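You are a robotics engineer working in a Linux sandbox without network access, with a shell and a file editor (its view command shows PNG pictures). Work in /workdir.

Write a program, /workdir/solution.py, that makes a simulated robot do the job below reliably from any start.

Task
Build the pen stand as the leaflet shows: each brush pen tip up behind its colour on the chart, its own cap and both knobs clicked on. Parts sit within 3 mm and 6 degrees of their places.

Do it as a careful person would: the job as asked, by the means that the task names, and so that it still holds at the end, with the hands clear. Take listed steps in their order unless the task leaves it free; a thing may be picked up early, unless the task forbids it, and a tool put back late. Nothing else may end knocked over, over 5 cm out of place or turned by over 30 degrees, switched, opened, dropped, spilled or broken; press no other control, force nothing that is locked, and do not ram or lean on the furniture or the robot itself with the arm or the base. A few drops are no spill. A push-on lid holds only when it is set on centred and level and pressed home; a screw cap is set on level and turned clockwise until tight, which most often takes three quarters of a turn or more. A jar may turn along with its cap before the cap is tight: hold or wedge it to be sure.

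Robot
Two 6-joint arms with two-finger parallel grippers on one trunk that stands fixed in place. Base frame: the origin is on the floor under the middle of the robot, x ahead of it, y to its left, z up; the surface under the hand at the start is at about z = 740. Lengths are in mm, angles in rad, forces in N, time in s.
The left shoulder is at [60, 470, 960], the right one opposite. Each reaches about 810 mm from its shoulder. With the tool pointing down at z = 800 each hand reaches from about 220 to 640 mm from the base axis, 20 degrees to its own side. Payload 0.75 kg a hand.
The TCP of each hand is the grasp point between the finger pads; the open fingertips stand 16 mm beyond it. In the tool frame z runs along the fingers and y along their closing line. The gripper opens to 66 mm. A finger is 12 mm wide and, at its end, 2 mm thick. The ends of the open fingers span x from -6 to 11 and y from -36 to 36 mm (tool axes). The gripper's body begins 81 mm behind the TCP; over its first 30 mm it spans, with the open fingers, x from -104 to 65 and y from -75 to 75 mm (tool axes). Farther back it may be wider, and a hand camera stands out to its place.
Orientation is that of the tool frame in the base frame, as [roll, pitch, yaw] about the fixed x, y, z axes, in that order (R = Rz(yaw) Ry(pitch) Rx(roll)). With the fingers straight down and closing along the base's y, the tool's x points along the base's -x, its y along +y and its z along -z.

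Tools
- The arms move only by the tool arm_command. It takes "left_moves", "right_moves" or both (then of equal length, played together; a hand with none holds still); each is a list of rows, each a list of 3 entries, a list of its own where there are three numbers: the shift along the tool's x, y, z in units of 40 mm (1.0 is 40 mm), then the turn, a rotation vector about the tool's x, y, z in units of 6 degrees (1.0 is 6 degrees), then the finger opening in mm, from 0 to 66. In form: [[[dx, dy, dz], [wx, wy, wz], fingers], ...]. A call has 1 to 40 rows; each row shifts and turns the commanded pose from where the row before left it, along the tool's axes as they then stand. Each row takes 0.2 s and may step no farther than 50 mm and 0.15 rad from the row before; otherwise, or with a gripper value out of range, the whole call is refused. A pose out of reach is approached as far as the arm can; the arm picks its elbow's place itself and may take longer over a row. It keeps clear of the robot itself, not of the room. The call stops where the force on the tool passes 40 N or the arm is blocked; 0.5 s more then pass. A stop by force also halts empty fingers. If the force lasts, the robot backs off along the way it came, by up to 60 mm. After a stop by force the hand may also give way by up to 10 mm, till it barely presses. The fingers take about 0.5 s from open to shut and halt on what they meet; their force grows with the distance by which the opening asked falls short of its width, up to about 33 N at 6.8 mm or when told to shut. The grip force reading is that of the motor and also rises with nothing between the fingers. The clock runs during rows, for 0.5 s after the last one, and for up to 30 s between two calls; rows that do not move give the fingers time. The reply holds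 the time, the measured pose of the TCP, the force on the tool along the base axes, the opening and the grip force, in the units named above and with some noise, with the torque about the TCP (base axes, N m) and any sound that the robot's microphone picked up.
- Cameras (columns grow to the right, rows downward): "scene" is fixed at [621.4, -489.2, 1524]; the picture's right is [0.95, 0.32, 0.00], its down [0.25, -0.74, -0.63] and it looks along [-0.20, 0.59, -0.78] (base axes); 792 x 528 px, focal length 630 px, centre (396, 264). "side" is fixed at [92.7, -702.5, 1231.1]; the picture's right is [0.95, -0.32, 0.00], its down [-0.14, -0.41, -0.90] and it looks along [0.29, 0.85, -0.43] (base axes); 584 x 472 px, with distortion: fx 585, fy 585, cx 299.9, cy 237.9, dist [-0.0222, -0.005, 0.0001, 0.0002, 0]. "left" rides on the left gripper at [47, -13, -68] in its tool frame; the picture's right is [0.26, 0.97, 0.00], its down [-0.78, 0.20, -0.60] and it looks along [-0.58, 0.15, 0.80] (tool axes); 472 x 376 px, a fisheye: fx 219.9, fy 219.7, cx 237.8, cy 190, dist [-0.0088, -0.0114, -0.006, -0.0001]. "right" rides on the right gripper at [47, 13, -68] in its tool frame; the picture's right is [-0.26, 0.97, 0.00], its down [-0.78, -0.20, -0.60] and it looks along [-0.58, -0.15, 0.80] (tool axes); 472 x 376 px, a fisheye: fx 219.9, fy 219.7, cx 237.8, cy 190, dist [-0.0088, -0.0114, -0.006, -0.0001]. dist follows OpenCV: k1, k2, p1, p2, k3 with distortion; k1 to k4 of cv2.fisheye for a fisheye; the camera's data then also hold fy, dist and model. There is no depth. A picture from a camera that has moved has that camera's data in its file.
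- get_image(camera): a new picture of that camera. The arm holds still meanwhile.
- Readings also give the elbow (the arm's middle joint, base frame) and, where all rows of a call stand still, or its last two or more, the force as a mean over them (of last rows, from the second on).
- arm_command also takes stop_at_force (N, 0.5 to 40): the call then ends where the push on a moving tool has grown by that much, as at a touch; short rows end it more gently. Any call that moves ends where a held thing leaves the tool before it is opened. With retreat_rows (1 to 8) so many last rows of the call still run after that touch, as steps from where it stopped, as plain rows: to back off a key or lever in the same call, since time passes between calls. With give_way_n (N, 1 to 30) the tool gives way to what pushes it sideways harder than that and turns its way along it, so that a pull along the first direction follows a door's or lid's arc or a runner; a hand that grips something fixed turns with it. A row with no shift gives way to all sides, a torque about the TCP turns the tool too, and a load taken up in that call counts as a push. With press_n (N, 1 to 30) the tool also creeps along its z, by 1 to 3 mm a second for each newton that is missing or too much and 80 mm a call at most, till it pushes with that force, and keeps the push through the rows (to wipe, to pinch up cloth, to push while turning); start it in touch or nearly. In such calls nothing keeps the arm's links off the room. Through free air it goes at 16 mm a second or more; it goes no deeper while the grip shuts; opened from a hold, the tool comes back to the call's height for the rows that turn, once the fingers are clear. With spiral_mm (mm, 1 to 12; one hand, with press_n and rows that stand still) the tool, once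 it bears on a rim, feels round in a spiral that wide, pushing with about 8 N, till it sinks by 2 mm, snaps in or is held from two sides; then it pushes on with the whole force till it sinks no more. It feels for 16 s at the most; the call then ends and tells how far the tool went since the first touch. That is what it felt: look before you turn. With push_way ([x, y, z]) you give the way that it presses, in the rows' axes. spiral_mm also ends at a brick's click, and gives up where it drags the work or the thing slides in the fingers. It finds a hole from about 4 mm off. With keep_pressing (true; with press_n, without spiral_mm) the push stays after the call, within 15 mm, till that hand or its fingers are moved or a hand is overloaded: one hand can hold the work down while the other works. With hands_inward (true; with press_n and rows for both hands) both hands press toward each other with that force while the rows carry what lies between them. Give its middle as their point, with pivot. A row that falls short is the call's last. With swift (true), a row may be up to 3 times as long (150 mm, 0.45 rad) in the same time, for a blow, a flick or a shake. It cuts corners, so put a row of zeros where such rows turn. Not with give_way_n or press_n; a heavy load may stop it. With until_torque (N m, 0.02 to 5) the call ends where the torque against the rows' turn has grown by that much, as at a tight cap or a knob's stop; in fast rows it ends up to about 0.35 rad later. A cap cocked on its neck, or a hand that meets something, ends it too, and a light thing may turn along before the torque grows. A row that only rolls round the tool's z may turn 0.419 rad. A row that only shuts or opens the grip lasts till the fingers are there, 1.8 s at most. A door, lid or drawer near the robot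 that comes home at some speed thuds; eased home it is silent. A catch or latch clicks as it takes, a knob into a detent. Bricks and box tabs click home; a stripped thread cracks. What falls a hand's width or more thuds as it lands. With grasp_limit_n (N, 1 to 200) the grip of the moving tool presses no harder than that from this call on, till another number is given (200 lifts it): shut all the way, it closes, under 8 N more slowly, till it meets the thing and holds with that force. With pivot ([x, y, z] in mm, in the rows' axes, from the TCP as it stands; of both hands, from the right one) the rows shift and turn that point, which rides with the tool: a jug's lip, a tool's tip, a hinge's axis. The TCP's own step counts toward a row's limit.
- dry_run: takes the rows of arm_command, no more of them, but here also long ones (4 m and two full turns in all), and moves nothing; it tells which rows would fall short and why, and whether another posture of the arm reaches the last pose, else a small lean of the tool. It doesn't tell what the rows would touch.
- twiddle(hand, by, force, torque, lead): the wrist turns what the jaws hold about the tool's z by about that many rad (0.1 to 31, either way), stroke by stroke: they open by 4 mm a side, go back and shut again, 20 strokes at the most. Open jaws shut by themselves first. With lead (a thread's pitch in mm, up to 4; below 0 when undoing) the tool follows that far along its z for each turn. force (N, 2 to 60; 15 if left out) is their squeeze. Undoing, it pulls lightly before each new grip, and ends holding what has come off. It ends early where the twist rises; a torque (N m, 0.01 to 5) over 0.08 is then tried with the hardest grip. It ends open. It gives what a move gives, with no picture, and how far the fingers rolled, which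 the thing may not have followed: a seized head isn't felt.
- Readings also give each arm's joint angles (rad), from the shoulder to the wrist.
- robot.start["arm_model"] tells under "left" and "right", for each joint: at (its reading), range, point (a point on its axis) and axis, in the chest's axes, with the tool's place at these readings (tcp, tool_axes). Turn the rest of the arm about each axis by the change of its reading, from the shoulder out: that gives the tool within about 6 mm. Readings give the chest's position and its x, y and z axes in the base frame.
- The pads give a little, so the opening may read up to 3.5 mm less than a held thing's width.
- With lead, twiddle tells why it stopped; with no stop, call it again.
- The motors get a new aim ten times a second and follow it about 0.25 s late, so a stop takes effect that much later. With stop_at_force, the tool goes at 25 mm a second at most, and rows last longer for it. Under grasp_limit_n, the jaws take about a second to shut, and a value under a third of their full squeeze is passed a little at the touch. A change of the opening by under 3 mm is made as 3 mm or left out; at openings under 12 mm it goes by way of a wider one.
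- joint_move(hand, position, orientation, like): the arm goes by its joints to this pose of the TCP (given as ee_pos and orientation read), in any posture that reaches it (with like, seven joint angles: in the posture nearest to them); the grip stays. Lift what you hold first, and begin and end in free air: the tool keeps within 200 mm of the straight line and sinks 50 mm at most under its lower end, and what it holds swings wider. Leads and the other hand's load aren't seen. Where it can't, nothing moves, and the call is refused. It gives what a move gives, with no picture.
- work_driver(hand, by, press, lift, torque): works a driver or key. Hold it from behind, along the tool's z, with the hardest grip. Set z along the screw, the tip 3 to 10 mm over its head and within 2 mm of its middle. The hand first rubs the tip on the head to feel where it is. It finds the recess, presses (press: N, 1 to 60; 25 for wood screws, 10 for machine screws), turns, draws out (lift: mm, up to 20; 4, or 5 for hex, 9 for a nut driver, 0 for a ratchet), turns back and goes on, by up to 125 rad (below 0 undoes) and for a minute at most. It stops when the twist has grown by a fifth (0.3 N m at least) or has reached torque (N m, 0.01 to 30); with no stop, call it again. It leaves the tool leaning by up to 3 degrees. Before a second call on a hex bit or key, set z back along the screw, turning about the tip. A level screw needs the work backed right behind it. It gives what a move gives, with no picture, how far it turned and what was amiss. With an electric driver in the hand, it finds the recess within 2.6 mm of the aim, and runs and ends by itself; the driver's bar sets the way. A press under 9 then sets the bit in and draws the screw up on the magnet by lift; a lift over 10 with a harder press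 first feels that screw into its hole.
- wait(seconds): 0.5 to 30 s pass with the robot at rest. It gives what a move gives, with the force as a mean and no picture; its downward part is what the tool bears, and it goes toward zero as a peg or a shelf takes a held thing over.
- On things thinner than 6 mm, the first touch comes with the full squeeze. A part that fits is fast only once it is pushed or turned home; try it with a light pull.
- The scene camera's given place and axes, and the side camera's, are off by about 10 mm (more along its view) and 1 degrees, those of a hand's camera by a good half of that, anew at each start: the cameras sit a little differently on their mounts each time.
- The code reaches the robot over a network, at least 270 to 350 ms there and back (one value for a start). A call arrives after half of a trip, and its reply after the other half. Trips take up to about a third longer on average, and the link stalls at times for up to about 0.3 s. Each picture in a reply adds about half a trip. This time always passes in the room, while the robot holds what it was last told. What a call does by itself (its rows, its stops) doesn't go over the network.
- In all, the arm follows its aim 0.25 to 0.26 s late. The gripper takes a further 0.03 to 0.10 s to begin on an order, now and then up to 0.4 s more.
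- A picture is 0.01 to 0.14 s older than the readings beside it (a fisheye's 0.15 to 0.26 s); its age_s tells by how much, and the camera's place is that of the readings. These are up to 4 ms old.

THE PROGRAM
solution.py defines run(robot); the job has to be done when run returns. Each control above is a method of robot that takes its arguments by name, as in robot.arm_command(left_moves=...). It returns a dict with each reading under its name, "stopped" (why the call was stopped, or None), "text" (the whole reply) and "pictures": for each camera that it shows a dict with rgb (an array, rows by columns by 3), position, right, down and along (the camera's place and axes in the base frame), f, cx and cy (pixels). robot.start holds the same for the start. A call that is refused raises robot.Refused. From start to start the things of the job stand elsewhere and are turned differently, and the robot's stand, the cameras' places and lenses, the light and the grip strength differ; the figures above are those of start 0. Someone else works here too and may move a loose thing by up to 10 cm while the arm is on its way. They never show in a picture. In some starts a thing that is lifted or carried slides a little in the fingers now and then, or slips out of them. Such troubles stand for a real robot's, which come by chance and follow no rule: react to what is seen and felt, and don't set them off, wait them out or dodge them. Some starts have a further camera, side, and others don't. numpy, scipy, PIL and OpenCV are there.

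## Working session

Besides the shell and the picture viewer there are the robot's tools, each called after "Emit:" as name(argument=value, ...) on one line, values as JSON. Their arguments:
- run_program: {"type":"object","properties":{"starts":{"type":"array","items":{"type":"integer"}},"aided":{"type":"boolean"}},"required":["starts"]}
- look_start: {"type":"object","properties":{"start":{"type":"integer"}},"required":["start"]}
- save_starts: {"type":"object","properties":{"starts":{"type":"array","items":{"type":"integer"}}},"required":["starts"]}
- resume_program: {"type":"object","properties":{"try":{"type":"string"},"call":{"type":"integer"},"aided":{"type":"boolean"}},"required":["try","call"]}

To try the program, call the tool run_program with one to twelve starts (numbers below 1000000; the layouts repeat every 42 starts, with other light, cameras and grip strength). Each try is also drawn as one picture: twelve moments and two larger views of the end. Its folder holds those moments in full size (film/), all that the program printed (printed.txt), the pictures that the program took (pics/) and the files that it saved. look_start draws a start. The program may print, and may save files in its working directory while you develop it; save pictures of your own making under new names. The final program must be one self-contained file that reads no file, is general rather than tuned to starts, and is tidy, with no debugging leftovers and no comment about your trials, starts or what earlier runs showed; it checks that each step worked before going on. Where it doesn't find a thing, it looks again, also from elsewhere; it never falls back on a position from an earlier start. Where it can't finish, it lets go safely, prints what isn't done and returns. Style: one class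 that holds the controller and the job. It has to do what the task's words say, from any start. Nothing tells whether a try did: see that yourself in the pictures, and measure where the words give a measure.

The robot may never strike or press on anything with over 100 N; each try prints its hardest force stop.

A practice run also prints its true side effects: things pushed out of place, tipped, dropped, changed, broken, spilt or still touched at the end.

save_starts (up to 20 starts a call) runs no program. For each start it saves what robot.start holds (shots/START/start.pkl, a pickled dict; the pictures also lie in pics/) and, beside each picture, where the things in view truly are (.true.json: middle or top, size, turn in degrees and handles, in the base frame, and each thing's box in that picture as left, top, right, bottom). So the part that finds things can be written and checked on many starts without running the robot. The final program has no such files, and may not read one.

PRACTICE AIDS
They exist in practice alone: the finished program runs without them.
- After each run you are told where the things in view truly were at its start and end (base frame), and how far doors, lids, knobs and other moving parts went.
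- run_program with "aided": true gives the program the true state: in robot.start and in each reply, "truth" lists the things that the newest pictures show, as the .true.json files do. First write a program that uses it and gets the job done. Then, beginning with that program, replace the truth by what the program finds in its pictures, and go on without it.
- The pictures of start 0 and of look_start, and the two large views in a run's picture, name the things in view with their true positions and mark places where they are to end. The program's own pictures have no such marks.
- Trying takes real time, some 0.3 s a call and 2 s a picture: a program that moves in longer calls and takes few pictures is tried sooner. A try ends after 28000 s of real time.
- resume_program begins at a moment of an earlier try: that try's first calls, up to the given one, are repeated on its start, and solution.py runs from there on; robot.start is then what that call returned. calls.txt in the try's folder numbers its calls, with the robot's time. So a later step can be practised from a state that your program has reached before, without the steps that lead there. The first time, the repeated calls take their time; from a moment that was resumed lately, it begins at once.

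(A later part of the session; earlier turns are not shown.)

```bash
cd /workdir; cat src/a_geometry.py src/b_shapes.py
```

```text
"""Builds the pen stand with two arms, guided by the two hand cameras.

Models of the parts are fitted to the edges in the pictures. One Kalman filter
holds the places of all parts along with the errors of the joints and of the
camera mounts, so the robot calibrates itself while it works. Lengths are in mm,
poses are 4 x 4 matrices, and a small motion is a shift followed by a rotation
vector, both in the axes of the thing that moves.
"""
from functools import lru_cache
from itertools import product
from types import SimpleNamespace

import cv2
import numpy as np
from numpy import radians
from numpy.linalg import inv, norm
from scipy.linalg import block_diag
from scipy.spatial import ConvexHull
from scipy.spatial.transform import Rotation

TABLE = 740.0
HANDS = ("left", "right")
OTHER = {"left": "right", "right": "left"}
SIDE = {"left": -1.0, "right": 1.0}
OPEN = 66.0


class Record(SimpleNamespace):
    """A bag of values that equals only itself."""
    __eq__, __ne__, __hash__ = object.__eq__, object.__ne__, object.__hash__


class Trouble(Exception):
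    """A step did not work out."""


class Lost(Trouble):
    """A part is not where it was thought to be."""

    def __init__(self, part):
        super().__init__(f"the {part.name} is not where it should be")
        self.part = part


# ---------------------------------------------------------------- poses

def frame(axes=np.eye(3), origin=(0, 0, 0)):
    pose = np.eye(4)
    pose[:3, :3], pose[:3, 3] = axes, origin
    return pose


def shift(x=0.0, y=0.0, z=0.0):
    return frame(origin=(x, y, z))


def turn(axis, angle):
    i, j = {"x": (1, 2), "y": (2, 0), "z": (0, 1)}[axis]
    pose = np.eye(4)
    pose[i, i] = pose[j, j] = np.cos(angle)
    pose[j, i], pose[i, j] = np.sin(angle), -np.sin(angle)
    return pose


def motion(step):
    return frame(cv2.Rodrigues(np.array(step[3:], float))[0], step[:3])


def between(a, b):
    """The motion that takes pose a to pose b."""
    step = inv(a) @ b
    return np.r_[step[:3, 3], Rotation.from_matrix(step[:3, :3]).as_rotvec()]


def adjoint(pose):
    """Carries a small motion from the axes of a pose to those it is given in."""
    x, y, z = pose[:3, 3]
    out = block_diag(pose[:3, :3], pose[:3, :3])
    out[:3, 3:] = np.array([[0, -z, y], [z, 0, -x], [-y, x, 0]]) @ pose[:3, :3]
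    return out


def apply(pose, points):
    return np.asarray(points) @ pose[:3, :3].T + pose[:3, 3]


def unit(vectors):
    return vectors / (norm(vectors, axis=-1, keepdims=True) + 1e-12)


def spread(mm, degrees):
    """Standard deviations of a pose, one or three for the shift and for the turn."""
    return np.r_[np.ones(3) * mm, np.ones(3) * radians(degrees)]


# ---------------------------------------------------------------- the arms

UPPER_ARM, FOREARM, WRIST_TO_TCP, ELBOW_BEND = 305.9, 300.0, 199.7, 0.197
LOWEST = np.array([-3.0, -1.75, 0.1, -2.9, 0.25, -2.9])
HIGHEST = np.array([3.0, 1.19, 3.0, 2.9, 2.1, 2.9])
REACH = 596.0
STIFFNESS = 1000 * np.array([280, 280, 220, 120, 140, 100])  # N mm per rad


def shoulder(hand):
    return np.array([60.0, -470.0 * SIDE[hand], 960.0])


def links(hand, q):
    """The frames at the six joints, and the tool's pose."""
    side = SIDE[hand]
    steps = (shift(*shoulder(hand)) @ turn("z", side * q[0]),
             turn("y", q[1] + ELBOW_BEND),
             shift(z=UPPER_ARM) @ turn("y", q[2] - ELBOW_BEND),
             shift(z=FOREARM) @ turn("z", side * q[3]),
             turn("y", q[4]), turn("z", side * q[5]), shift(z=WRIST_TO_TCP))
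    frames = [steps[0]]
    for step in steps[1:]:
        frames.append(frames[-1] @ step)
    return frames


def forward(hand, q):
    return links(hand, q)[-1]


def jacobian(hand, q):
    """The tool's small motion for a turn of each joint."""
    *joints, tool = links(hand, q)
    up, across = np.array([0, 0, 0, 0, 0, SIDE[hand]]), np.array([0, 0, 0, 0, 1, 0])
    back = inv(tool)
    return np.array([adjoint(back @ joint) @ axis for joint, axis in
                     zip(joints, (up, across, across, up, across, up))]).T


def inverse(hand, tool, reach=REACH):
    """Joint angles for a pose of the tool, or None if there are none."""
    side = SIDE[hand]
    x, y, z = wrist = tool[:3, 3] - WRIST_TO_TCP * tool[:3, 2] - shoulder(hand)
    span = norm(wrist)
    if not 170 < span < reach:
        return None
    heading, pitch = np.arctan2(y, x), np.arctan2(np.hypot(x, y), z)
    excess = UPPER_ARM ** 2 - FOREARM ** 2
    upper = pitch - np.arccos((span ** 2 + excess) / (2 * UPPER_ARM * span)) - ELBOW_BEND
    lower = pitch + np.arccos((span ** 2 - excess) / (2 * FOREARM * span))
    m = (turn("z", heading) @ turn("y", lower)).T @ tool
    q = np.array([side * heading, upper, lower - upper, side * np.arctan2(m[1, 2], m[0, 2]),
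                  np.arccos(np.clip(m[2, 2], -1, 1)), side * np.arctan2(m[2, 1], -m[2, 0])])
    slack = 0.1 * (reach > REACH)
    return q if (q > LOWEST - slack).all() and (q < HIGHEST + slack).all() else None


def approach(hand, q, tool):
    """Joint angles near q that bring the tool to a pose near its own, as far as they can."""
    weights = 1 / spread(1, 0.5)
    for _ in range(4):
        slopes = jacobian(hand, q) * weights[:, None]
        wanted = between(forward(hand, q), tool) * weights
        step = np.linalg.solve(slopes.T @ slopes + 30 * np.eye(6), slopes.T @ wanted)
        q = q + np.clip(step, -0.1, 0.1)
        q[2] = max(q[2], ELBOW_BEND + 0.15)
    return q


def play(hand, q):
    """Where the joints come to rest from their aim after turning forward, and backward."""
    frames = links(hand, q)
    load = np.hypot(*(np.mean([frames[k][:2, 3] for k in (2, 3, 6)], 0) - shoulder(hand)[:2]))
    sag = radians([0, load / 340 - 0.6, 0, 0, 0.15, 0])
    friction = radians([0.12, load / 690 + 0.22, 0.36, 0.12, 0.15, 0.12])
    return np.array([sag - friction, sag + friction])


def pointing(heading, lean, roll=0.0):
    """The tool leaning from straight down toward a heading, all in degrees."""
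    return (turn("z", radians(heading)) @ turn("y", radians(180 - lean))
            @ turn("z", radians(roll)))


def rest_posture(hand):
    return inverse(hand, shift(340, -330 * SIDE[hand], 1000) @ pointing(0, 10))


def subdivided(hand, a, b, pace):
    """Postures from after a up to b, no farther apart than one row may step."""
    probes = [forward(hand, q) for q in np.linspace(a, b, 5)]
    steps = np.array([between(*pair) for pair in zip(probes, probes[1:])])
    count = max(4 * norm(steps[:, :3], axis=1).max() / pace, abs(b - a).max() / 0.18,
                4 * norm(steps[:, 3:], axis=1).max() / 0.125)
    return np.linspace(a, b, int(count) + 2)[1:]


# ---------------------------------------------------------------- materials

COLOURS = ("red", "orange", "yellow", "green", "blue", "purple", "pink")
PAINT = {"red": (215, 45, 40), "orange": (240, 135, 40), "yellow": (240, 215, 55),
         "green": (60, 165, 65), "blue": (40, 100, 205), "purple": (130, 55, 185),
         "pink": (240, 125, 185)}

# For each material, the mix of red, green and blue that drops across its outline.
TINT = {name: unit(np.array(rgb) - np.mean(rgb)) for name, rgb in PAINT.items()}
TINT.update(cream=np.array([0.5, 0.4, 0.1]), tan=np.array([0.7, 0.0, -0.9]),
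            white=np.array([0.0, 0.3, 0.7]), black=np.array([-1.0, -0.2, 0.5]),
            dark=np.array([-0.5, -0.3, -0.2]))
# Other materials are also told by any change of colour, as shade may darken them.
BY_TINT_ALONE = ("cream", "dark")

# Least and greatest hue in degrees and least and greatest saturation: first as the
# material is, then as it comes out where the picture is overexposed.
HUES = {"red": ((-9, 8, 0.5, 1), (-15, 12, 0.35, 1)),
        "orange": ((19, 35, 0.65, 1), (24, 60, 0.35, 1)),
        "yellow": ((45, 64, 0.5, 1), (52, 72, 0.25, 1)),
        "green": ((105, 145, 0.35, 1), (105, 150, 0.3, 1)),
        "blue": ((205, 232, 0.45, 1), (190, 230, 0.35, 1)),
        "purple": ((255, 288, 0.35, 1), (255, 292, 0.3, 1)),
        "pink": ((308, 340, 0.25, 0.6), (295, 340, 0.14, 0.6)),
        "tan": ((27, 44, 0.33, 0.62), (32, 65, 0.16, 0.55)),
        "brown": ((10, 27, 0.25, 0.62), (15, 30, 0.2, 0.4))}


# ---------------------------------------------------------------- shapes

def oblong(x0, x1, y0, y1, z):
    return np.array([(x0, y0, z), (x1, y0, z), (x1, y1, z), (x0, y1, z)], float)


def ring(radius, z, count=10):
    angles = np.arange(count) * 2 * np.pi / count
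    return np.c_[radius * np.cos(angles), radius * np.sin(angles), np.full(count, z)]


def block(x0, x1, y0, y1, z0, z1):
    return oblong(x0, x1, y0, y1, z0), oblong(x0, x1, y0, y1, z1)


def drum(radius, z0, z1, top_radius=None):
    return ring(1.03 * radius, z0), ring(1.03 * (top_radius or radius), z1)


def solid(*pieces, pitch=7.0):
    """Convex pieces, each between two polygons, as planes and as points on their edges."""
    planes, cloud = [], []
    for low, high in pieces:
        planes.append(np.unique(ConvexHull(np.r_[low, high]).equations.round(4), axis=0))
        for a, b in zip(np.r_[low, low, high],
                        np.r_[high, np.roll(low, 1, 0), np.roll(high, 1, 0)]):
            cloud.append(np.linspace(a, b, int(norm(b - a) / pitch) + 1, endpoint=False))
    return Record(planes=planes, cloud=np.unique(np.vstack(cloud), axis=0))


def gather(posed):
    """Joins (solid, pose) pairs into one solid with its planes in one table."""
    planes, cloud = [], []
    for body, pose in posed:
        back = inv(pose)
        planes += [piece @ back for piece in body.planes]
        cloud.append(apply(pose, body.cloud))
    return Record(planes=planes, cloud=np.vstack(cloud), table=np.vstack(planes),
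                  starts=np.cumsum([0] + [len(piece) for piece in planes[:-1]]))


def distance(points, body):
    """How far each point at least lies from a gathered solid; below 0 inside."""
    heights = np.float32(body.table) @ np.float32(np.c_[points, np.ones(len(points))].T)
    ends = np.r_[body.starts[1:], len(heights)]
    return np.min([heights[a:b].max(0) for a, b in zip(body.starts, ends)], 0)


def hidden(eye, points, body):
    """Which points a gathered solid hides from the eye."""
    rays = points - eye
    rays *= 1 - 2.5 / norm(rays, axis=1, keepdims=True)
    height = (body.table @ np.r_[eye, 1])[:, None]
    slope = body.table[:, :3] @ rays.T + 1e-9
    crossing = -height / slope
    enter = np.maximum.reduceat(np.where(slope < 0, crossing, 0), body.starts)
    leave = np.minimum.reduceat(np.where(slope > 0, crossing, 1), body.starts)
    return (np.maximum(enter, 0) < np.minimum(leave, 1)).any(0)


def line(a, b, outward, material, pitch=2.5):
    """Samples of an edge: points, tangents, the way out of the material, the material."""
    a, b = np.array(a, float), np.array(b, float)
    count = int(np.clip(norm(b - a) / pitch, 1, 36))
    points = a + (b - a) * (np.arange(count)[:, None] + 0.5) / count
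    return points, np.tile(unit(b - a), (count, 1)), np.tile(outward, (count, 1)), material


def hole(x, y, z, radius):
    inward = -ring(1, 0, 16)
    return (x, y, z) - radius * inward, np.cross((0, 0, 1), inward), inward, "cream"


def turned_edges(profile, eye):
    """What shows of a turned part: its outline and the borders of its colours."""
    faces = [(np.array(a[:2], float), np.array(b[:2], float), a[2])
             for a, b in zip(profile, profile[1:])]
    around, up = ring(1, 0, 36), np.array([0.0, 0, 1])
    ways = [unit(b - a) for a, b, _ in faces]
    seen = [way[1] * (around @ eye - a[0]) - way[0] * (eye[2] - a[1]) > 0
            for way, (a, _, _) in zip(ways, faces)]
    edges = []
    for k, (a, b, material) in enumerate(faces):
        dr, dz = ways[k]
        cosine = (a[0] + dr * (eye[2] - a[1]) / max(dz, 1e-6)) / np.hypot(*eye[:2])
        if abs(cosine) < 1 and norm(b - a) > 3 and material:
            for angle in np.arctan2(eye[1], eye[0]) + np.arccos(cosine) * np.array([-1, 1]):
                out = np.array([np.cos(angle), np.sin(angle), 0])
                edges.append(line(a[0] * out + a[1] * up, b[0] * out + b[1] * up,
                                  dz * out - dr * up, material, 2.0))
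        for step, (radius, z) in ((-1, a), (1, b)):
            if radius > 3 and material:
                j = k + step
                convex = step * (dr * ways[j][1] - dz * ways[j][0]) > 0
                border = material in COLOURS and faces[j][2] != material
                out = around[seen[k] & np.where(seen[j], border, convex and bool(faces[j][2]))]
                edges.append((radius * out + z * up, np.cross(up, out),
                              step * (dr * out + dz * up), material))
    return edges


def turned(profile, *pieces, **more):
    """A round part. Its profile lists (radius, height, material up to the next entry)."""
    return Record(edges=lambda eye: turned_edges(profile, eye), solid=solid(*pieces),
                  round=True, **more)


def plate(length, width, low, high, material, marks, **more):
    """A flat part, seen by the outline of its top and by the marks on that."""
    corners = oblong(-length / 2, length / 2, -width / 2, width / 2, high)

    def edges(eye):
        found = list(marks)
        for a, b in zip(corners, np.roll(corners, -1, 0)):
            way = unit(b - a)
            out = np.cross(way, (0, 0, 1))
            found.append(line(a + 5 * way, b - 5 * way, out,
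                              "cream" if out @ (eye - a) > 0 else material, 5.0))
        return found if eye[2] > high + 10 else []

    body = solid(block(-length / 2, length / 2, -width / 2, width / 2, low, high))
    return Record(edges=edges, solid=body, round=False, **more)


def chart_edges(eye):
    y = 1.5 * np.sign(eye[1])
    found = [line((-109, -y, 40), (109, -y, 40), (0, -y, 1), "cream", 5.0)]
    found += [line((x, y, 15), (x, y, 38), (x, 0, 0), "cream") for x in (-112, 112)]
    for x, colour in zip(PEN_X, COLOURS if y < 0 else ()):
        for s in (-1, 1):
            found += [line((x - 9, y, 26 + 9 * s), (x + 9, y, 26 + 9 * s), (0, 0, s), colour, 4),
                      line((x + 12 * s, y, 20), (x + 12 * s, y, 32), (s, 0, 0), colour, 4)]
    return found


def spots(material, weight, points):
    """Points that tell a part by showing a material (weight above 0) or not showing it."""
    return material, weight, np.array(points, float)


def grips(width, places, leans, depths=(4, 10)):
    """Poses of the tool on a part: at places (x, z, cost), leaning from its upright."""
    return [Record(pose=shift(x, 0, z) @ pointing(0, lean, roll) @ shift(-2.5, 0, -depth),
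                   width=width, slack=0, cost=cost + 0.05 * depth + (lean / 75) ** 2 + roll / 400)
            for (x, z, cost), lean, roll, depth in product(places, leans, (0, 180), depths)]


def nudges(height):
    """Poses of the tool with the lowest corner of its shut fingertips on top of a part."""
    return [Record(pose=shift(z=height) @ pointing(0, lean, roll) @ shift(-corner, 0, -15),
                   width=0, slack=0, cost=(lean / 50) ** 2 + roll / 400)
            for lean in range(10, 80, 10) for roll, corner in ((0, 7), (180, 0))]


def column(z0, z1, count=4):
    return np.linspace((0, 0, z0), (0, 0, z1), count)


def sleeve(radius, z0, z1):
    return np.vstack([ring(radius, z, 4) for z in np.linspace(z0, z1, 3)])


# The foot's frame lies in the middle of its top: x along the holes, the slot toward -y.
PEN_X = 32.0 * np.arange(-3, 4)
PILLAR_X = (-130.0, 130.0)
ROW_Y, SLOT_Y = 8.0, -26.0
HOLE_DEPTH, PEG_LENGTH, DECK_Z, DECK_THICKNESS = 14.0, 12.0, 40.0, 8.0
LYING = turn("y", np.pi / 2)

FOOT = plate(
    294, 76, -24, 0, "cream",
    [hole(x, ROW_Y, 0, 7.5) for x in PEN_X] + [hole(x, ROW_Y, 0, 5) for x in PILLAR_X]
    + [line((-110, SLOT_Y + 1.8 * s, 0), (110, SLOT_Y + 1.8 * s, 0), (0, -s, 0), "cream", 8)
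       for s in (-1, 1)],
    spots=[spots("cream", 1, [(x, y, 0) for x in 32 * np.arange(-3.5, 4) for y in (-12, 8, 30)]
                 + [(x, y, 0) for x in (-141, 141) for y in (-28, -10, 28)]),
           spots("cream", -0.5, [(x, ROW_Y, 0) for x in (*PEN_X, *PILLAR_X)]),
           spots("cream", -0.5, [(x, y, 0) for x in (-154, 154) for y in (-25, 0, 25)]
                 + [(x, y, 0) for x in PEN_X for y in (-45, 45)])],
    rests=[shift(z=24)], rack=None)
DECK = plate(
    290, 32, 0, 8, "tan",
    [hole(x, 0, 8, 7.6) for x in PEN_X] + [hole(x, 0, 8, 4.4) for x in PILLAR_X],
    spots=[spots("tan", 1, [(x, y, 8) for x in (*32 * np.arange(-3.5, 4), -140, 140)
                            for y in (-10, 0, 10)]),
           spots("tan", -0.5, [(x, y, 8) for x in PEN_X for y in (-26, 26)]),
           spots("tan", -0.5, [(x, 0, 8) for x in (*PEN_X, -154, 154, -160, 160)])],
    rests=[shift(z=12)], entry=19.5, rims=[19.5], snap=0,
    rack=solid(block(-82, -68, -25, 25, -12, 0), block(68, 82, -25, 25, -12, 0),
               block(-68, 68, -8, 8, -12, 0)),
    grips=grips(32, [(x, 4, (x / 70) ** 2) for x in (0, -25, 25, -50, 50, -102, 102)],
                range(-54, 55, 9), (4, 9)))
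CHART = Record(
    edges=chart_edges, solid=solid(block(-112, 112, -1.5, 1.5, 0, 40)), round=False,
    spots=[spots(colour, 1 / 7, [(x + dx, -1.5, 26) for dx in (-6, 0, 6)])
           for x, colour in zip(PEN_X, COLOURS)],
    rests=[shift(z=5)], entry=6, rims=[6], snap=0,
    rack=solid(block(-119, 119, -17, 17, -5, 11)),
    grips=grips(3, [(x, z, (100 - abs(x)) / 15 + (z - 27) / 10)
                    for x in (-100, 100, -80, 80, -55, 55) for z in (27, 31, 35)],
                range(-48, 49, 8), (9,)))
PILLAR = turned(
    [(0, 0, "tan"), (4.6, 0, "tan"), (4.6, 12, "tan"), (9, 12, "tan"), (9, 52, "tan"),
     (4, 52, "tan"), (4, 69.5, None), (2.5, 71.5, None), (0, 71.5, None)],
    drum(4.6, 0, 12), drum(9, 12, 52), drum(4, 52, 71.5),
    spots=[spots("tan", 1, column(14, 62, 5)), spots("tan", -1, sleeve(19, 16, 60))],
    rests=[shift(), shift(z=9) @ LYING], entry=12, rims=[12], snap=0, rack=None,
    grips=grips(18, [(0, 36, 0), (0, 45, 0.4)], (0, 15, 27, 38, 48, 56, 64, 76, 90))
    + grips(8, [(0, 63, 12)], (38, 48, 56, 64, 72)))
KNOB = turned(
    [(0, 0, "black"), (9.5, 0, "black"), (9.5, 13, "black"), (8.4, 16, "black"),
     (5.5, 18, "black"), (0, 18, None)], drum(9.5, 0, 18),
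    spots=[spots("black", 1, np.r_[ring(5, 6, 4), ring(4, 12, 4)]),
           spots("black", -1, ring(18, 9, 8)), spots("brown", 0.4, ring(19, 0, 8))],
    rests=[shift(z=16), shift(), shift(z=9.5) @ LYING], entry=12, rims=[11], snap=3,
    rack=None, nudges=nudges(18),
    grips=grips(19, [(0, 9, 0)], (0, 15, 25, 35, 43, 50), (7, 10)))
PEN = {colour: turned(
    [(0, 0, colour), (6, 0, colour), (7, 1, colour), (7, 13, "white"), (7, 85, colour),
     (7, 112, "white"), (5.8, 112, "white"), (5.8, 119, "white"), (2.5, 128, colour),
     (0.5, 137, colour), (0, 137, None)], drum(7, 0, 112), drum(5.8, 112, 137, 1.5),
    spots=[spots(colour, 0.6, column(89, 108)), spots(colour, 0.4, column(4, 9, 2)),
           spots(colour, -0.6, column(25, 73)), spots(colour, -0.4, sleeve(15, 90, 108))],
    rests=[shift(z=18.5) @ LYING, shift(z=7) @ LYING], entry=62, rims=[62, 14], snap=0,
    rack=solid(block(12.5, 18.5, -22, 22, 10, 106), block(0, 18.5, -22, 22, 13, 24),
               block(0, 18.5, -22, 22, 92, 103)),
    grips=grips(14, [(0, 36, 0.3), (0, 56, 0), (0, 75, 0.2), (0, 81, 0.2), (0, 100, 0)],
                (20, 33, 45, 53, 60, 68, 78, 90, 105, 120), (7, 11))) for colour in COLOURS}
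CAP = {colour: turned(
    [(0, 0, colour), (8.5, 0, colour), (8.5, 36, colour), (0, 36, None)], drum(8.5, 0, 36),
    spots=[spots(colour, 1, column(5, 31)), spots(colour, -0.6, sleeve(17, 6, 30)),
           spots(colour, -0.4, [(0, 0, -12), (0, 0, 48)])],
    rests=[shift(z=10), shift(), shift(z=18.5) @ LYING, shift(z=8.5) @ LYING], entry=25,
    rims=[8], snap=5, rack=None, nudges=nudges(36),
    grips=grips(17, [(0, 24, 0), (0, 30, 0.2)], (0, 15, 27, 38, 48, 56, 64, 76, 90), (6, 10)))
    for colour in COLOURS}
PEG = solid(block(-20, 20, -21, 21, 0, 10), drum(5.5, 10, 23))
KNOB_RACK = solid(block(-27, 87, -57, 57, -16, 0))
# The chart goes in with either lower corner first, short of the slot's end. It is let go
# with that corner halfway in, and leaning off the deck, which leaves room for a finger.
CHART_ENTRIES = [shift(end * 108.5, 0, HOLE_DEPTH) @ turn("x", radians(3)) @ shift(z=-6)
                 @ turn("y", end * radians(2.5)) @ shift(-end * 112) for end in (-1, 1)]


@lru_cache(maxsize=None)
def gripper(opening, whole=True, fingers=True):
    """The solid of a hand in its tool frame, with or without its body and its fingers."""
    sections = [oblong(-1.5, 8.5, 0, 2, 15), oblong(-18, 17.6, 4, 21.7, -30),
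                oblong(-30, 28, 7, 34, -62)]
    pieces = []
    for side in (-1, 1):
        cuts = [(section + (0, opening / 2, 0)) * (1, side, 1) for section in sections]
        pieces += zip(cuts, cuts[1:])
    reach = opening / 2 + 34
    body = (block(-30, 27, -reach, reach, -80, -62), block(-37, 32, -75, 75, -110, -79),
            block(-110, -37, -28, 28, -140, -92), block(32, 63, -28, 28, -105, -70),
            block(-40, 35, -38, 38, -225, -110))
    return solid(*pieces * fingers, *body * whole, pitch=10.0 if whole else 4.0)


def finger_edges(opening):
    """The sharp edges of a hand's own fingers, as its camera sees them."""
    found = []
    for side in (-1, 1):
        def at(x, y, z):
            return x, side * (opening / 2 + y), z
        found += [line(at(8.7, 2.3, 14), at(16.5, 19.5, -25), (0, side, 0), "dark", 1.5),
                  line(at(-1.8, -0.07, 13.6), at(-21.3, 5.47, -40), (0, -side, 0), "dark", 2),
                  line(at(-0.5, -0.15, 14.65), at(7.5, -0.06, 14.87), (0, -side, 0), "dark", 1)]
    return found


def clearance(body, pose, scene):
    """The gap between a gathered solid at a pose and a gathered scene with the table."""
    cloud = apply(pose, body.cloud)
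    low, high = cloud.min(0) - 30, cloud.max(0) + 30
    near = scene.cloud[((scene.cloud > low) & (scene.cloud < high)).all(1)]
    gap = min(cloud[:, 2].min() - TABLE, distance(cloud, scene).min())
    return min(gap, distance(apply(inv(pose), near), body).min(initial=30))


def resting_error(shape, pose, mm, degrees, unevenness=0.4):
    """How far a part that rests on something may be off a pose, in its own axes."""
    if pose[2, 2] > 0.8:
        return spread((mm, mm, unevenness),
                      (unevenness, unevenness, 0 if shape.round else degrees / 2))
    return spread((unevenness, 1.5 * mm, mm), (1.5 * degrees, unevenness, 0))
```

```bash
cd /workdir; cat src/c_pictures.py src/d_filter.py
```

```text
# ---------------------------------------------------------------- pictures

def project(view, points):
    """Pixels of points given in the axes of a fisheye camera."""
    lens = view.lens
    x, y, z = np.moveaxis(points, -1, 0)
    radius = np.hypot(x, y) + 1e-9
    angle = np.minimum(np.arctan2(radius, z), 1.35)
    scale = angle * np.polyval([*lens["dist"][::-1], 1], angle * angle) / radius
    return np.stack([lens["cx"] + lens["f"] * x * scale,
                     lens["cy"] + lens["fy"] * y * scale], -1)


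def framed(view, pixels):
    """Which pixels lie well within the picture and its circle."""
    height, width = view.rgb.shape[:2]
    u, v = pixels[..., 0], pixels[..., 1]
    return ((u > 4) & (u < width - 5) & (v > 4) & (v < height - 5)
            & (np.hypot(u - view.lens["cx"], v - view.lens["cy"]) < 225))


def sample(image, pixels, how=cv2.INTER_LINEAR):
    pixels = np.float32(pixels)
    return cv2.remap(image, pixels[..., 0], pixels[..., 1], how)


def imaged(view, edges, pose):
    """Edge samples in the picture: pixels, outward normals, and how pixels follow a motion."""
    pixels = project(view, apply(pose, edges.points))
    slopes = np.stack([project(view, apply(pose, edges.points + step)) - pixels
                       for step in 0.01 * np.eye(3)], -1) / 0.01
    along = unit(np.einsum("nij,nj->ni", slopes, edges.tangents))
    normals = along[:, ::-1] * (1, -1)
    normals *= np.sign(np.einsum("ni,nij,nj->n", normals, slopes, edges.outward))[:, None]
    return pixels, normals, np.concatenate([slopes, np.cross(edges.points[:, None], slopes)], 2)


def edge_offsets(view, pixels, normals, materials, reach):
    """How far out each edge truly lies, and how strong it is there."""
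    steps = np.arange(-reach - 1, reach + 1.1, 0.5)
    across = pixels[:, None] + normals[:, None] * steps[:, None]
    along = (normals[:, ::-1] * (1, -1))[:, None]
    colours = sum(sample(view.rgb, across + d * along, cv2.INTER_CUBIC) for d in (-0.8, 0, 0.8))
    change = (colours[:, :-2] - colours[:, 2:]) / 3
    drop = np.einsum("nsc,nc->ns", change, [TINT[material] for material in materials])
    either = ~np.isin(materials, BY_TINT_ALONE)
    drop[either] = np.maximum(drop, 0.3 * norm(change, axis=2))[either]
    before, here, after = drop[:, :-2], drop[:, 1:-1], drop[:, 2:]
    steps = steps[2:-2]
    peaks = here * ((here >= before) & (here >= after))
    best = np.arange(len(pixels)), np.argmax(peaks * np.exp(-(steps / reach) ** 2), 1)
    bend = np.minimum(before[best] - 2 * here[best] + after[best], -1e-6)
    between_steps = np.clip((before[best] - after[best]) / (2 * bend), -1, 1)
    return steps[best[1]] + 0.5 * between_steps, peaks[best]


def slope_map(view, material, blur):
    """The way in which a material's tint drops at each pixel, about 1 long at an edge."""
    if (material, blur) not in view.maps:
        level = cv2.GaussianBlur(view.rgb @ np.float32(TINT[material]), (0, 0), blur)
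        slope = -np.dstack([cv2.Sobel(level, -1, 1, 0), cv2.Sobel(level, -1, 0, 1)]) / 8
        view.maps[material, blur] = slope / (norm(slope, axis=2, keepdims=True) + 12 / blur)
    return view.maps[material, blur]


RANDOM = np.random.default_rng(0)


def rough_fit(view, edges, pose, cov):
    """The likely motion that lays the edges on the picture, by ever narrower random search."""
    pixels, normals, slopes = imaged(view, edges, pose)
    root = np.linalg.cholesky(cov)
    _, sizes, ways = np.linalg.svd((slopes @ root).reshape(-1, 6), full_matrices=False)
    sizes /= np.sqrt(len(pixels))
    if sizes[0] < 1.2:
        return np.zeros(6)
    root = root @ ways.T
    chosen = np.linspace(0, len(pixels) - 1, min(len(pixels), 110)).astype(int)
    count = int(np.clip(150 * np.prod(np.maximum(sizes / 1.5, 1)), 400, 15000))
    guesses = 1.3 * RANDOM.standard_normal((count, 6))
    for blur, scatter in ((2.5, 2.5), (2.5, 1.5), (1.2, 0.8), (1.2, 0.0)):
        steps = guesses @ root.T
        turns = Rotation.from_rotvec(steps[:, 3:]).as_matrix()
        moved = edges.points[chosen] @ turns.transpose(0, 2, 1) + steps[:, None, :3]
        at = project(view, np.float32(apply(pose, moved)))
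        score = -0.006 * (guesses ** 2).sum(1)
        for material in set(edges.materials[chosen]):
            mine = edges.materials[chosen] == material
            found, shade = ((sample(slope_map(view, tint, blur), at[:, mine])
                             * normals[chosen[mine]]).sum(2) for tint in (material, "dark"))
            if material not in BY_TINT_ALONE:
                found = np.maximum(found, 0.6 * abs(shade))
            score += found.sum(1) / len(chosen)
        best = guesses[np.argsort(-score)[:12]]
        noise = np.minimum(0.5, scatter / sizes) * RANDOM.standard_normal((40, 12, 6))
        guesses = np.r_[best, (best + noise).reshape(-1, 6)]
    return root @ best[0]


# Besides its motion, the fit of a thing allows for a small slip of the picture and for bloom.
SLIP_AND_BLOOM = np.diag(1 / np.array([0.15, 0.15, 0.35]) ** 2)
EDGE_NOISE = 0.5


def design_matrix(normals, slopes):
    return np.c_[np.einsum("ni,nij->nj", normals, slopes), normals, np.ones(len(normals))]


def information(design, weights):
    """What edges of these weights tell about the motion alone."""
    data = design.T @ (design * weights[:, None]) / EDGE_NOISE ** 2
    return data[:6, :6] - data[:6, 6:] @ inv(data[6:, 6:] + SLIP_AND_BLOOM) @ data[6:, :6]


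def fine_fit(view, edges, pose, cov, step, trust=1.0):
    """Refines a motion. Also gives its information matrix and the share of edges found."""
    prior = block_diag(inv(cov), SLIP_AND_BLOOM) * EDGE_NOISE ** 2 / trust
    for reach in (4, 3, 2, 2):
        pixels, normals, slopes = imaged(view, edges, pose @ motion(step))
        offsets, strength = edge_offsets(view, pixels, normals, edges.materials, reach)
        design, change = design_matrix(normals, slopes), np.zeros(9)
        for scale in (reach / 2, reach / 3, reach / 4):
            weights = (np.clip((strength - 3) / 10, 0, 1)
                       / (1 + ((offsets - design @ change) / scale) ** 2))
            change = np.linalg.solve(design.T @ (design * weights[:, None]) + prior,
                                     design.T @ (weights * offsets) - prior[:, :6] @ step)
        step = step + change[:6]
    change[6:] = np.clip(change[6:], -0.8, 0.8)
    found = (strength > 4) & (abs(offsets - design @ change) < 0.9)
    sides = sample(view.rgb, pixels[:, None] + normals[:, None] * np.array([[-2], [2]]))
    burnt = ~found & (sides[..., :2].min((1, 2)) > 235)
    share = np.average(found, weights=edges.worth * (1 - 0.9 * burnt))
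    return step, information(design, trust * weights), share


def within(values, low, high, fringe):
    """1 from low to high, fading to 0 over a fringe."""
    return np.clip(1 + np.minimum(values - low, high - values) / fringe, 0, 1)


def likeness(view, material):
    """How much each pixel looks like a material, from 0 to 1."""
    if material not in view.maps:
        red, green, blue = rgb = np.moveaxis(view.rgb / view.cast, 2, 0)
        value = rgb.max(0)
        saturation = (value - rgb.min(0)) / (value + 15)
        if material == "cream":
            like = np.minimum((red + green) / 2 / np.percentile(value, 95), 1)
        elif material == "black":
            like = within(value / view.brightness, 0, 0.55, 0.25) * within(saturation, 0, 0.15, 0.1)
        else:
            hue = np.degrees(np.arctan2(0.866 * (green - blue), red - (green + blue) / 2))
            plain, burnt = (within((hue - low + 90) % 360 - 90, 0, high - low, 7)
                            * within(saturation, palest, fullest, 0.1)
                            for low, high, palest, fullest in HUES[material])
            like = np.where(view.rgb.max(2) > 243, 0.8 * burnt, plain)
        view.maps[material] = np.float32(like)
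    return view.maps[material]


# ---------------------------------------------------------------- the robot and its job

JOINT_ERROR = radians([1.2, 0.6, 0.6, 3.0, 2.0, 3.0])
MOUNT_ERROR = spread((4.5, 4.5, 8), 0.6)
WOBBLE = spread(0.5, 0.15)
MODEL_ERROR = spread(0.06, 0.05)

# The part of the table that is searched.
CELL = 3.0
GRID = np.stack(np.meshgrid(np.arange(180, 820, CELL), np.arange(-560, 520, CELL), 0.0,
                            indexing="ij"), -1)[:, :, 0]


class PenStand:
    """The controller of both arms, and the job."""

    def __init__(self, robot):
        self.robot = robot
        self.cov = np.zeros((0, 0))
        self.nodes = []
        self.arms = {hand: self.new_arm(hand) for hand in HANDS}
        self.foot = self.new_node("foot", FOOT)
        self.pillars = [self.new_node("pillar", PILLAR) for _ in PILLAR_X]
        self.deck = self.new_node("deck", DECK)
        self.knobs = [self.new_node("knob", KNOB) for _ in PILLAR_X]
        self.chart = self.new_node("chart", CHART)
        self.pens = [self.new_node(colour + " pen", PEN[colour]) for colour in COLOURS]
        self.caps = [self.new_node(colour + " cap", CAP[colour]) for colour in COLOURS]
        self.parts = [node for node in self.nodes if node.shape]
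        self.furniture = [(solid(block(150, 900, -900, 900, TABLE, TABLE + 75), pitch=300),
                           np.eye(4))]
        self.lenses = {hand: robot.start["pictures"][hand] for hand in HANDS}
        self.reading, self.clicked = robot.start, False
        self.adopt(robot.start)

    # ------------------------------------------------------------ what is where

    def new_node(self, name, shape=None, parent=None, local=None, error=np.zeros(6)):
        """Adds six states to the filter: the pose of a thing in its parent's frame."""
        node = Record(name=name, shape=shape, parent=parent, local=local,
                      at=slice(len(self.cov), len(self.cov) + 6))
        self.cov = block_diag(self.cov, np.diag(error ** 2))
        self.nodes.append(node)
        return node

    def new_arm(self, hand):
        start, picture = self.robot.start, self.robot.start["pictures"][hand]
        axes = np.array([picture[way] for way in ("right", "down", "along")]).T
        camera = frame(Rotation.from_matrix(axes).as_matrix(), picture["position"])
        q = self.read_joints(start, hand)
        mount = inv(forward(hand, q)) @ camera
        joints = self.new_node("joints", error=JOINT_ERROR)
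        tool = self.new_node("tool", None, hand, np.eye(4), WOBBLE)
        return Record(
            q=q, width=OPEN, opening=OPEN, offsets=np.zeros(6), joints=joints,
            tool=tool, camera=self.new_node("camera", None, tool, mount, MOUNT_ERROR),
            aim=q - play(hand, q).mean(0), more_play=np.zeros((2, 6)), holds=None, grip=None,
            adrift=False)

    @staticmethod
    def read_joints(reading, hand):
        """The six joint angles, steadied by the finer reading of the tool's pose."""
        axes = Rotation.from_euler("xyz", reading[hand + "_orientation"]).as_matrix()
        read = frame(axes, reading[hand + "_ee_pos"])
        q = np.delete(reading[hand + "_joint angles"], 2)
        slopes, stiffness = jacobian(hand, q), np.diag(1 / spread(0.1, 0.03) ** 2)
        return q + np.linalg.solve(slopes.T @ stiffness @ slopes + np.eye(6) / 0.001 ** 2,
                                   slopes.T @ stiffness @ between(forward(hand, q), read))

    def adopt(self, reading):
        for hand, arm in self.arms.items():
            arm.width = reading[hand + "_gripper_width"]
            self.suppose(hand, self.read_joints(reading, hand))

    def suppose(self, hand, q):
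        """Takes an arm to stand at these readings. Its wobble fades as it moves."""
        arm = self.arms[hand]
        moved, arm.q = abs(q - arm.q).max(), q
        if moved > 0.0015:
            kept, at = 0.9 * np.exp(-moved / 0.6), arm.tool.at
            arm.tool.local = motion(kept * between(np.eye(4), arm.tool.local))
            self.cov[at] *= kept
            self.cov[:, at] *= kept
            self.loosen(arm.tool, np.sqrt(1 - kept ** 2) * WOBBLE)

    def pose(self, node):
        if node.parent is None:
            return node.local
        if node.parent in HANDS:
            arm = self.arms[node.parent]
            return forward(node.parent, arm.q + arm.offsets) @ node.local
        return self.pose(node.parent) @ node.local

    def sensitivity(self, node):
        """How a node's pose follows the states of the filter."""
        rows = np.zeros((6, len(self.cov)))
        if node.parent in HANDS:
            arm = self.arms[node.parent]
            rows[:, arm.joints.at] = jacobian(node.parent, arm.q + arm.offsets)
        elif node.parent:
            rows = adjoint(inv(node.local)) @ self.sensitivity(node.parent)
        rows[:, node.at] += np.eye(6)
        return rows

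    def relation(self, base, node):
        """A node's pose in another's frame, and how that follows the states."""
        pose = inv(self.pose(base)) @ self.pose(node)
        return pose, self.sensitivity(node) - adjoint(inv(pose)) @ self.sensitivity(base)

    def loosen(self, node, error):
        self.cov[node.at, node.at] += np.diag(error ** 2)

    def assume(self, node, parent, local, error):
        """Forgets what was known of a node and starts from a new guess."""
        node.parent, node.local = parent, local
        self.cov[node.at] = self.cov[:, node.at] = 0
        self.loosen(node, error)

    def correct(self, change):
        for arm in self.arms.values():
            arm.offsets = arm.offsets + change[arm.joints.at]
        for node in self.nodes:
            if node.local is not None:
                node.local = node.local @ motion(change[node.at])

    def narrow(self, rows, told):
        """Lessens the uncertainty by the information that a picture told about a pose."""
        shared = rows @ self.cov
        cov = shared @ rows.T + np.diag(MODEL_ERROR ** 2)
        self.cov = self.cov - shared.T @ np.linalg.solve(np.eye(6) + told @ cov, told) @ shared
        self.cov = (self.cov + self.cov.T) / 2

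    def belief(self):
        return (self.cov.copy(), [(node.parent, node.local) for node in self.nodes],
                [(arm.offsets, arm.q) for arm in self.arms.values()])

    def believe(self, belief):
        self.cov = belief[0].copy()
        for node, (parent, local) in zip(self.nodes, belief[1]):
            node.parent, node.local = parent, local
        for arm, (offsets, q) in zip(self.arms.values(), belief[2]):
            arm.offsets, arm.q = offsets, q

    def solids(self, but=(), seen_by=None):
        """The hands and all known parts as (solid, pose) pairs."""
        things = [(arm.tool, gripper(round(arm.width + 1.4 * bool(arm.holds)), hand != seen_by))
                  for hand, arm in self.arms.items()]
        things += [(part, part.shape.solid) for part in self.parts if part.local is not None]
        return [(body, self.pose(node)) for node, body in things if node not in but]

    # ------------------------------------------------------------ seeing

    def take_view(self, hand):
        picture = self.robot.get_image(camera=hand)["pictures"][hand]
        return self.new_view(hand, picture, self.reading)

    def new_view(self, hand, picture, reading):
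        rgb = cv2.GaussianBlur(np.float32(picture["rgb"]), (0, 0), 0.6)
        return Record(hand=hand, rgb=rgb, lens=picture, reading=reading, maps={},
                      pose=self.pose(self.arms[hand].camera))

    def prepare(self, view):
        """Readies a view for a search: where hands do not block it, and the table's colour."""
        self.adopt(view.reading)
        view.pose = self.pose(self.arms[view.hand].camera)
        height, width = view.rgb.shape[:2]
        pixels = np.dstack(np.meshgrid(np.arange(0, width, 4), np.arange(0, height, 4))) + 1.5
        flat = (pixels - (view.lens["cx"], view.lens["cy"])) / view.lens["f"]
        angle = norm(flat, axis=2, keepdims=True)
        rays = np.dstack([unit(flat) * np.sin(angle), np.cos(angle)]).reshape(-1, 3)
        hands = gather(self.solids(self.parts, view.hand))
        blocked = hidden(view.pose[:3, 3], apply(view.pose, 400 * rays), hands)
        free = np.float32(framed(view, pixels) & ~blocked.reshape(angle.shape[:2]))
        free = cv2.erode(free, np.ones((3, 3)))
        downward = (rays @ view.pose[2, :3] < -0.7).reshape(free.shape)
        table = np.median(view.rgb[1::4, 1::4][(free > 0) & downward], axis=0)
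        view.brightness, view.cast = table.mean(), table / table.mean()
        view.free, view.maps = cv2.resize(free, (width, height)), {}

    def outline(self, view, node, pose):
        """The edges of a node, at a pose in the camera's frame, that the picture can show."""
        eye = inv(pose)[:3, 3]
        arm = self.arms[view.hand]
        groups = node.shape.edges(eye) if node.shape else finger_edges(arm.width)
        if not groups:
            return None
        points, tangents, outward = (np.vstack([g[k] for g in groups]) for k in range(3))
        materials = np.concatenate([[g[3]] * len(g[0]) for g in groups])
        aside = np.cross(tangents, points - eye)
        keep = framed(view, project(view, apply(pose, points)))
        keep &= norm(aside, axis=1) > 0.15 * norm(points - eye, axis=1)
        aside = unit(aside) * np.sign((aside * outward).sum(1, keepdims=True))
        aside *= 2.2 * norm(points - eye, axis=1, keepdims=True) / view.lens["f"]
        if node.shape and node.shape.round:
            keep &= ~hidden(eye, points + aside, gather([(node.shape.solid, np.eye(4))]))
        others, world = gather(self.solids([node], view.hand)), self.pose(arm.camera) @ pose
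        for side in (aside, -aside):
            keep[keep] &= ~hidden(apply(world, eye), apply(world, (points + side)[keep]), others)
        if keep.sum() < 10:
            return None
        return Record(points=points[keep], tangents=tangents[keep], outward=outward[keep],
                      materials=materials[keep], worth=1 - 0.8 * (materials[keep] == "white"))

    def match(self, view, node, enough=0.55):
        """Fits a node to a picture and, if it fits, learns from that.

        Gives the share of its edges that were found, or None if it is out of sight.
        """
        camera, before = self.arms[view.hand].camera, self.belief()
        # A part in the camera's own hand shows the same errors in every picture.
        trust = 0.25 if node is self.arms[view.hand].holds else 1.0
        for last in (False, True):
            pose, rows = self.relation(camera, node)
            cov = rows @ self.cov @ rows.T + np.diag(MODEL_ERROR ** 2)
            edges, fits = self.outline(view, node, pose), []
            guesses = [rough_fit(view, edges, pose, cov) if edges and not last else np.zeros(6)]
            if node in (self.foot, self.deck) and cov[0, 0] > 4 ** 2 and not last:
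                # A row of holes also fits when it is one hole off.
                guesses += [guesses[0] + (pitch, 0, 0, 0, 0, 0) for pitch in (-32, 32)]
            for step in guesses:
                if step.any():
                    edges = self.outline(view, node, pose @ motion(step))
                if edges:
                    fits.append(fine_fit(view, edges, pose, cov, step, trust))
            if not fits:
                self.believe(before)
                return None
            step, told, share = max(fits, key=lambda fit: fit[2])
            pull = np.linalg.solve(cov, step)
            if share < enough or step @ pull > 40:
                self.believe(before)
                return min(share, enough - 0.01)
            self.correct(self.cov @ rows.T @ pull)
            if (abs(step) < spread(3, 1.5)).all():
                break
        self.narrow(rows, told)
        return share
```

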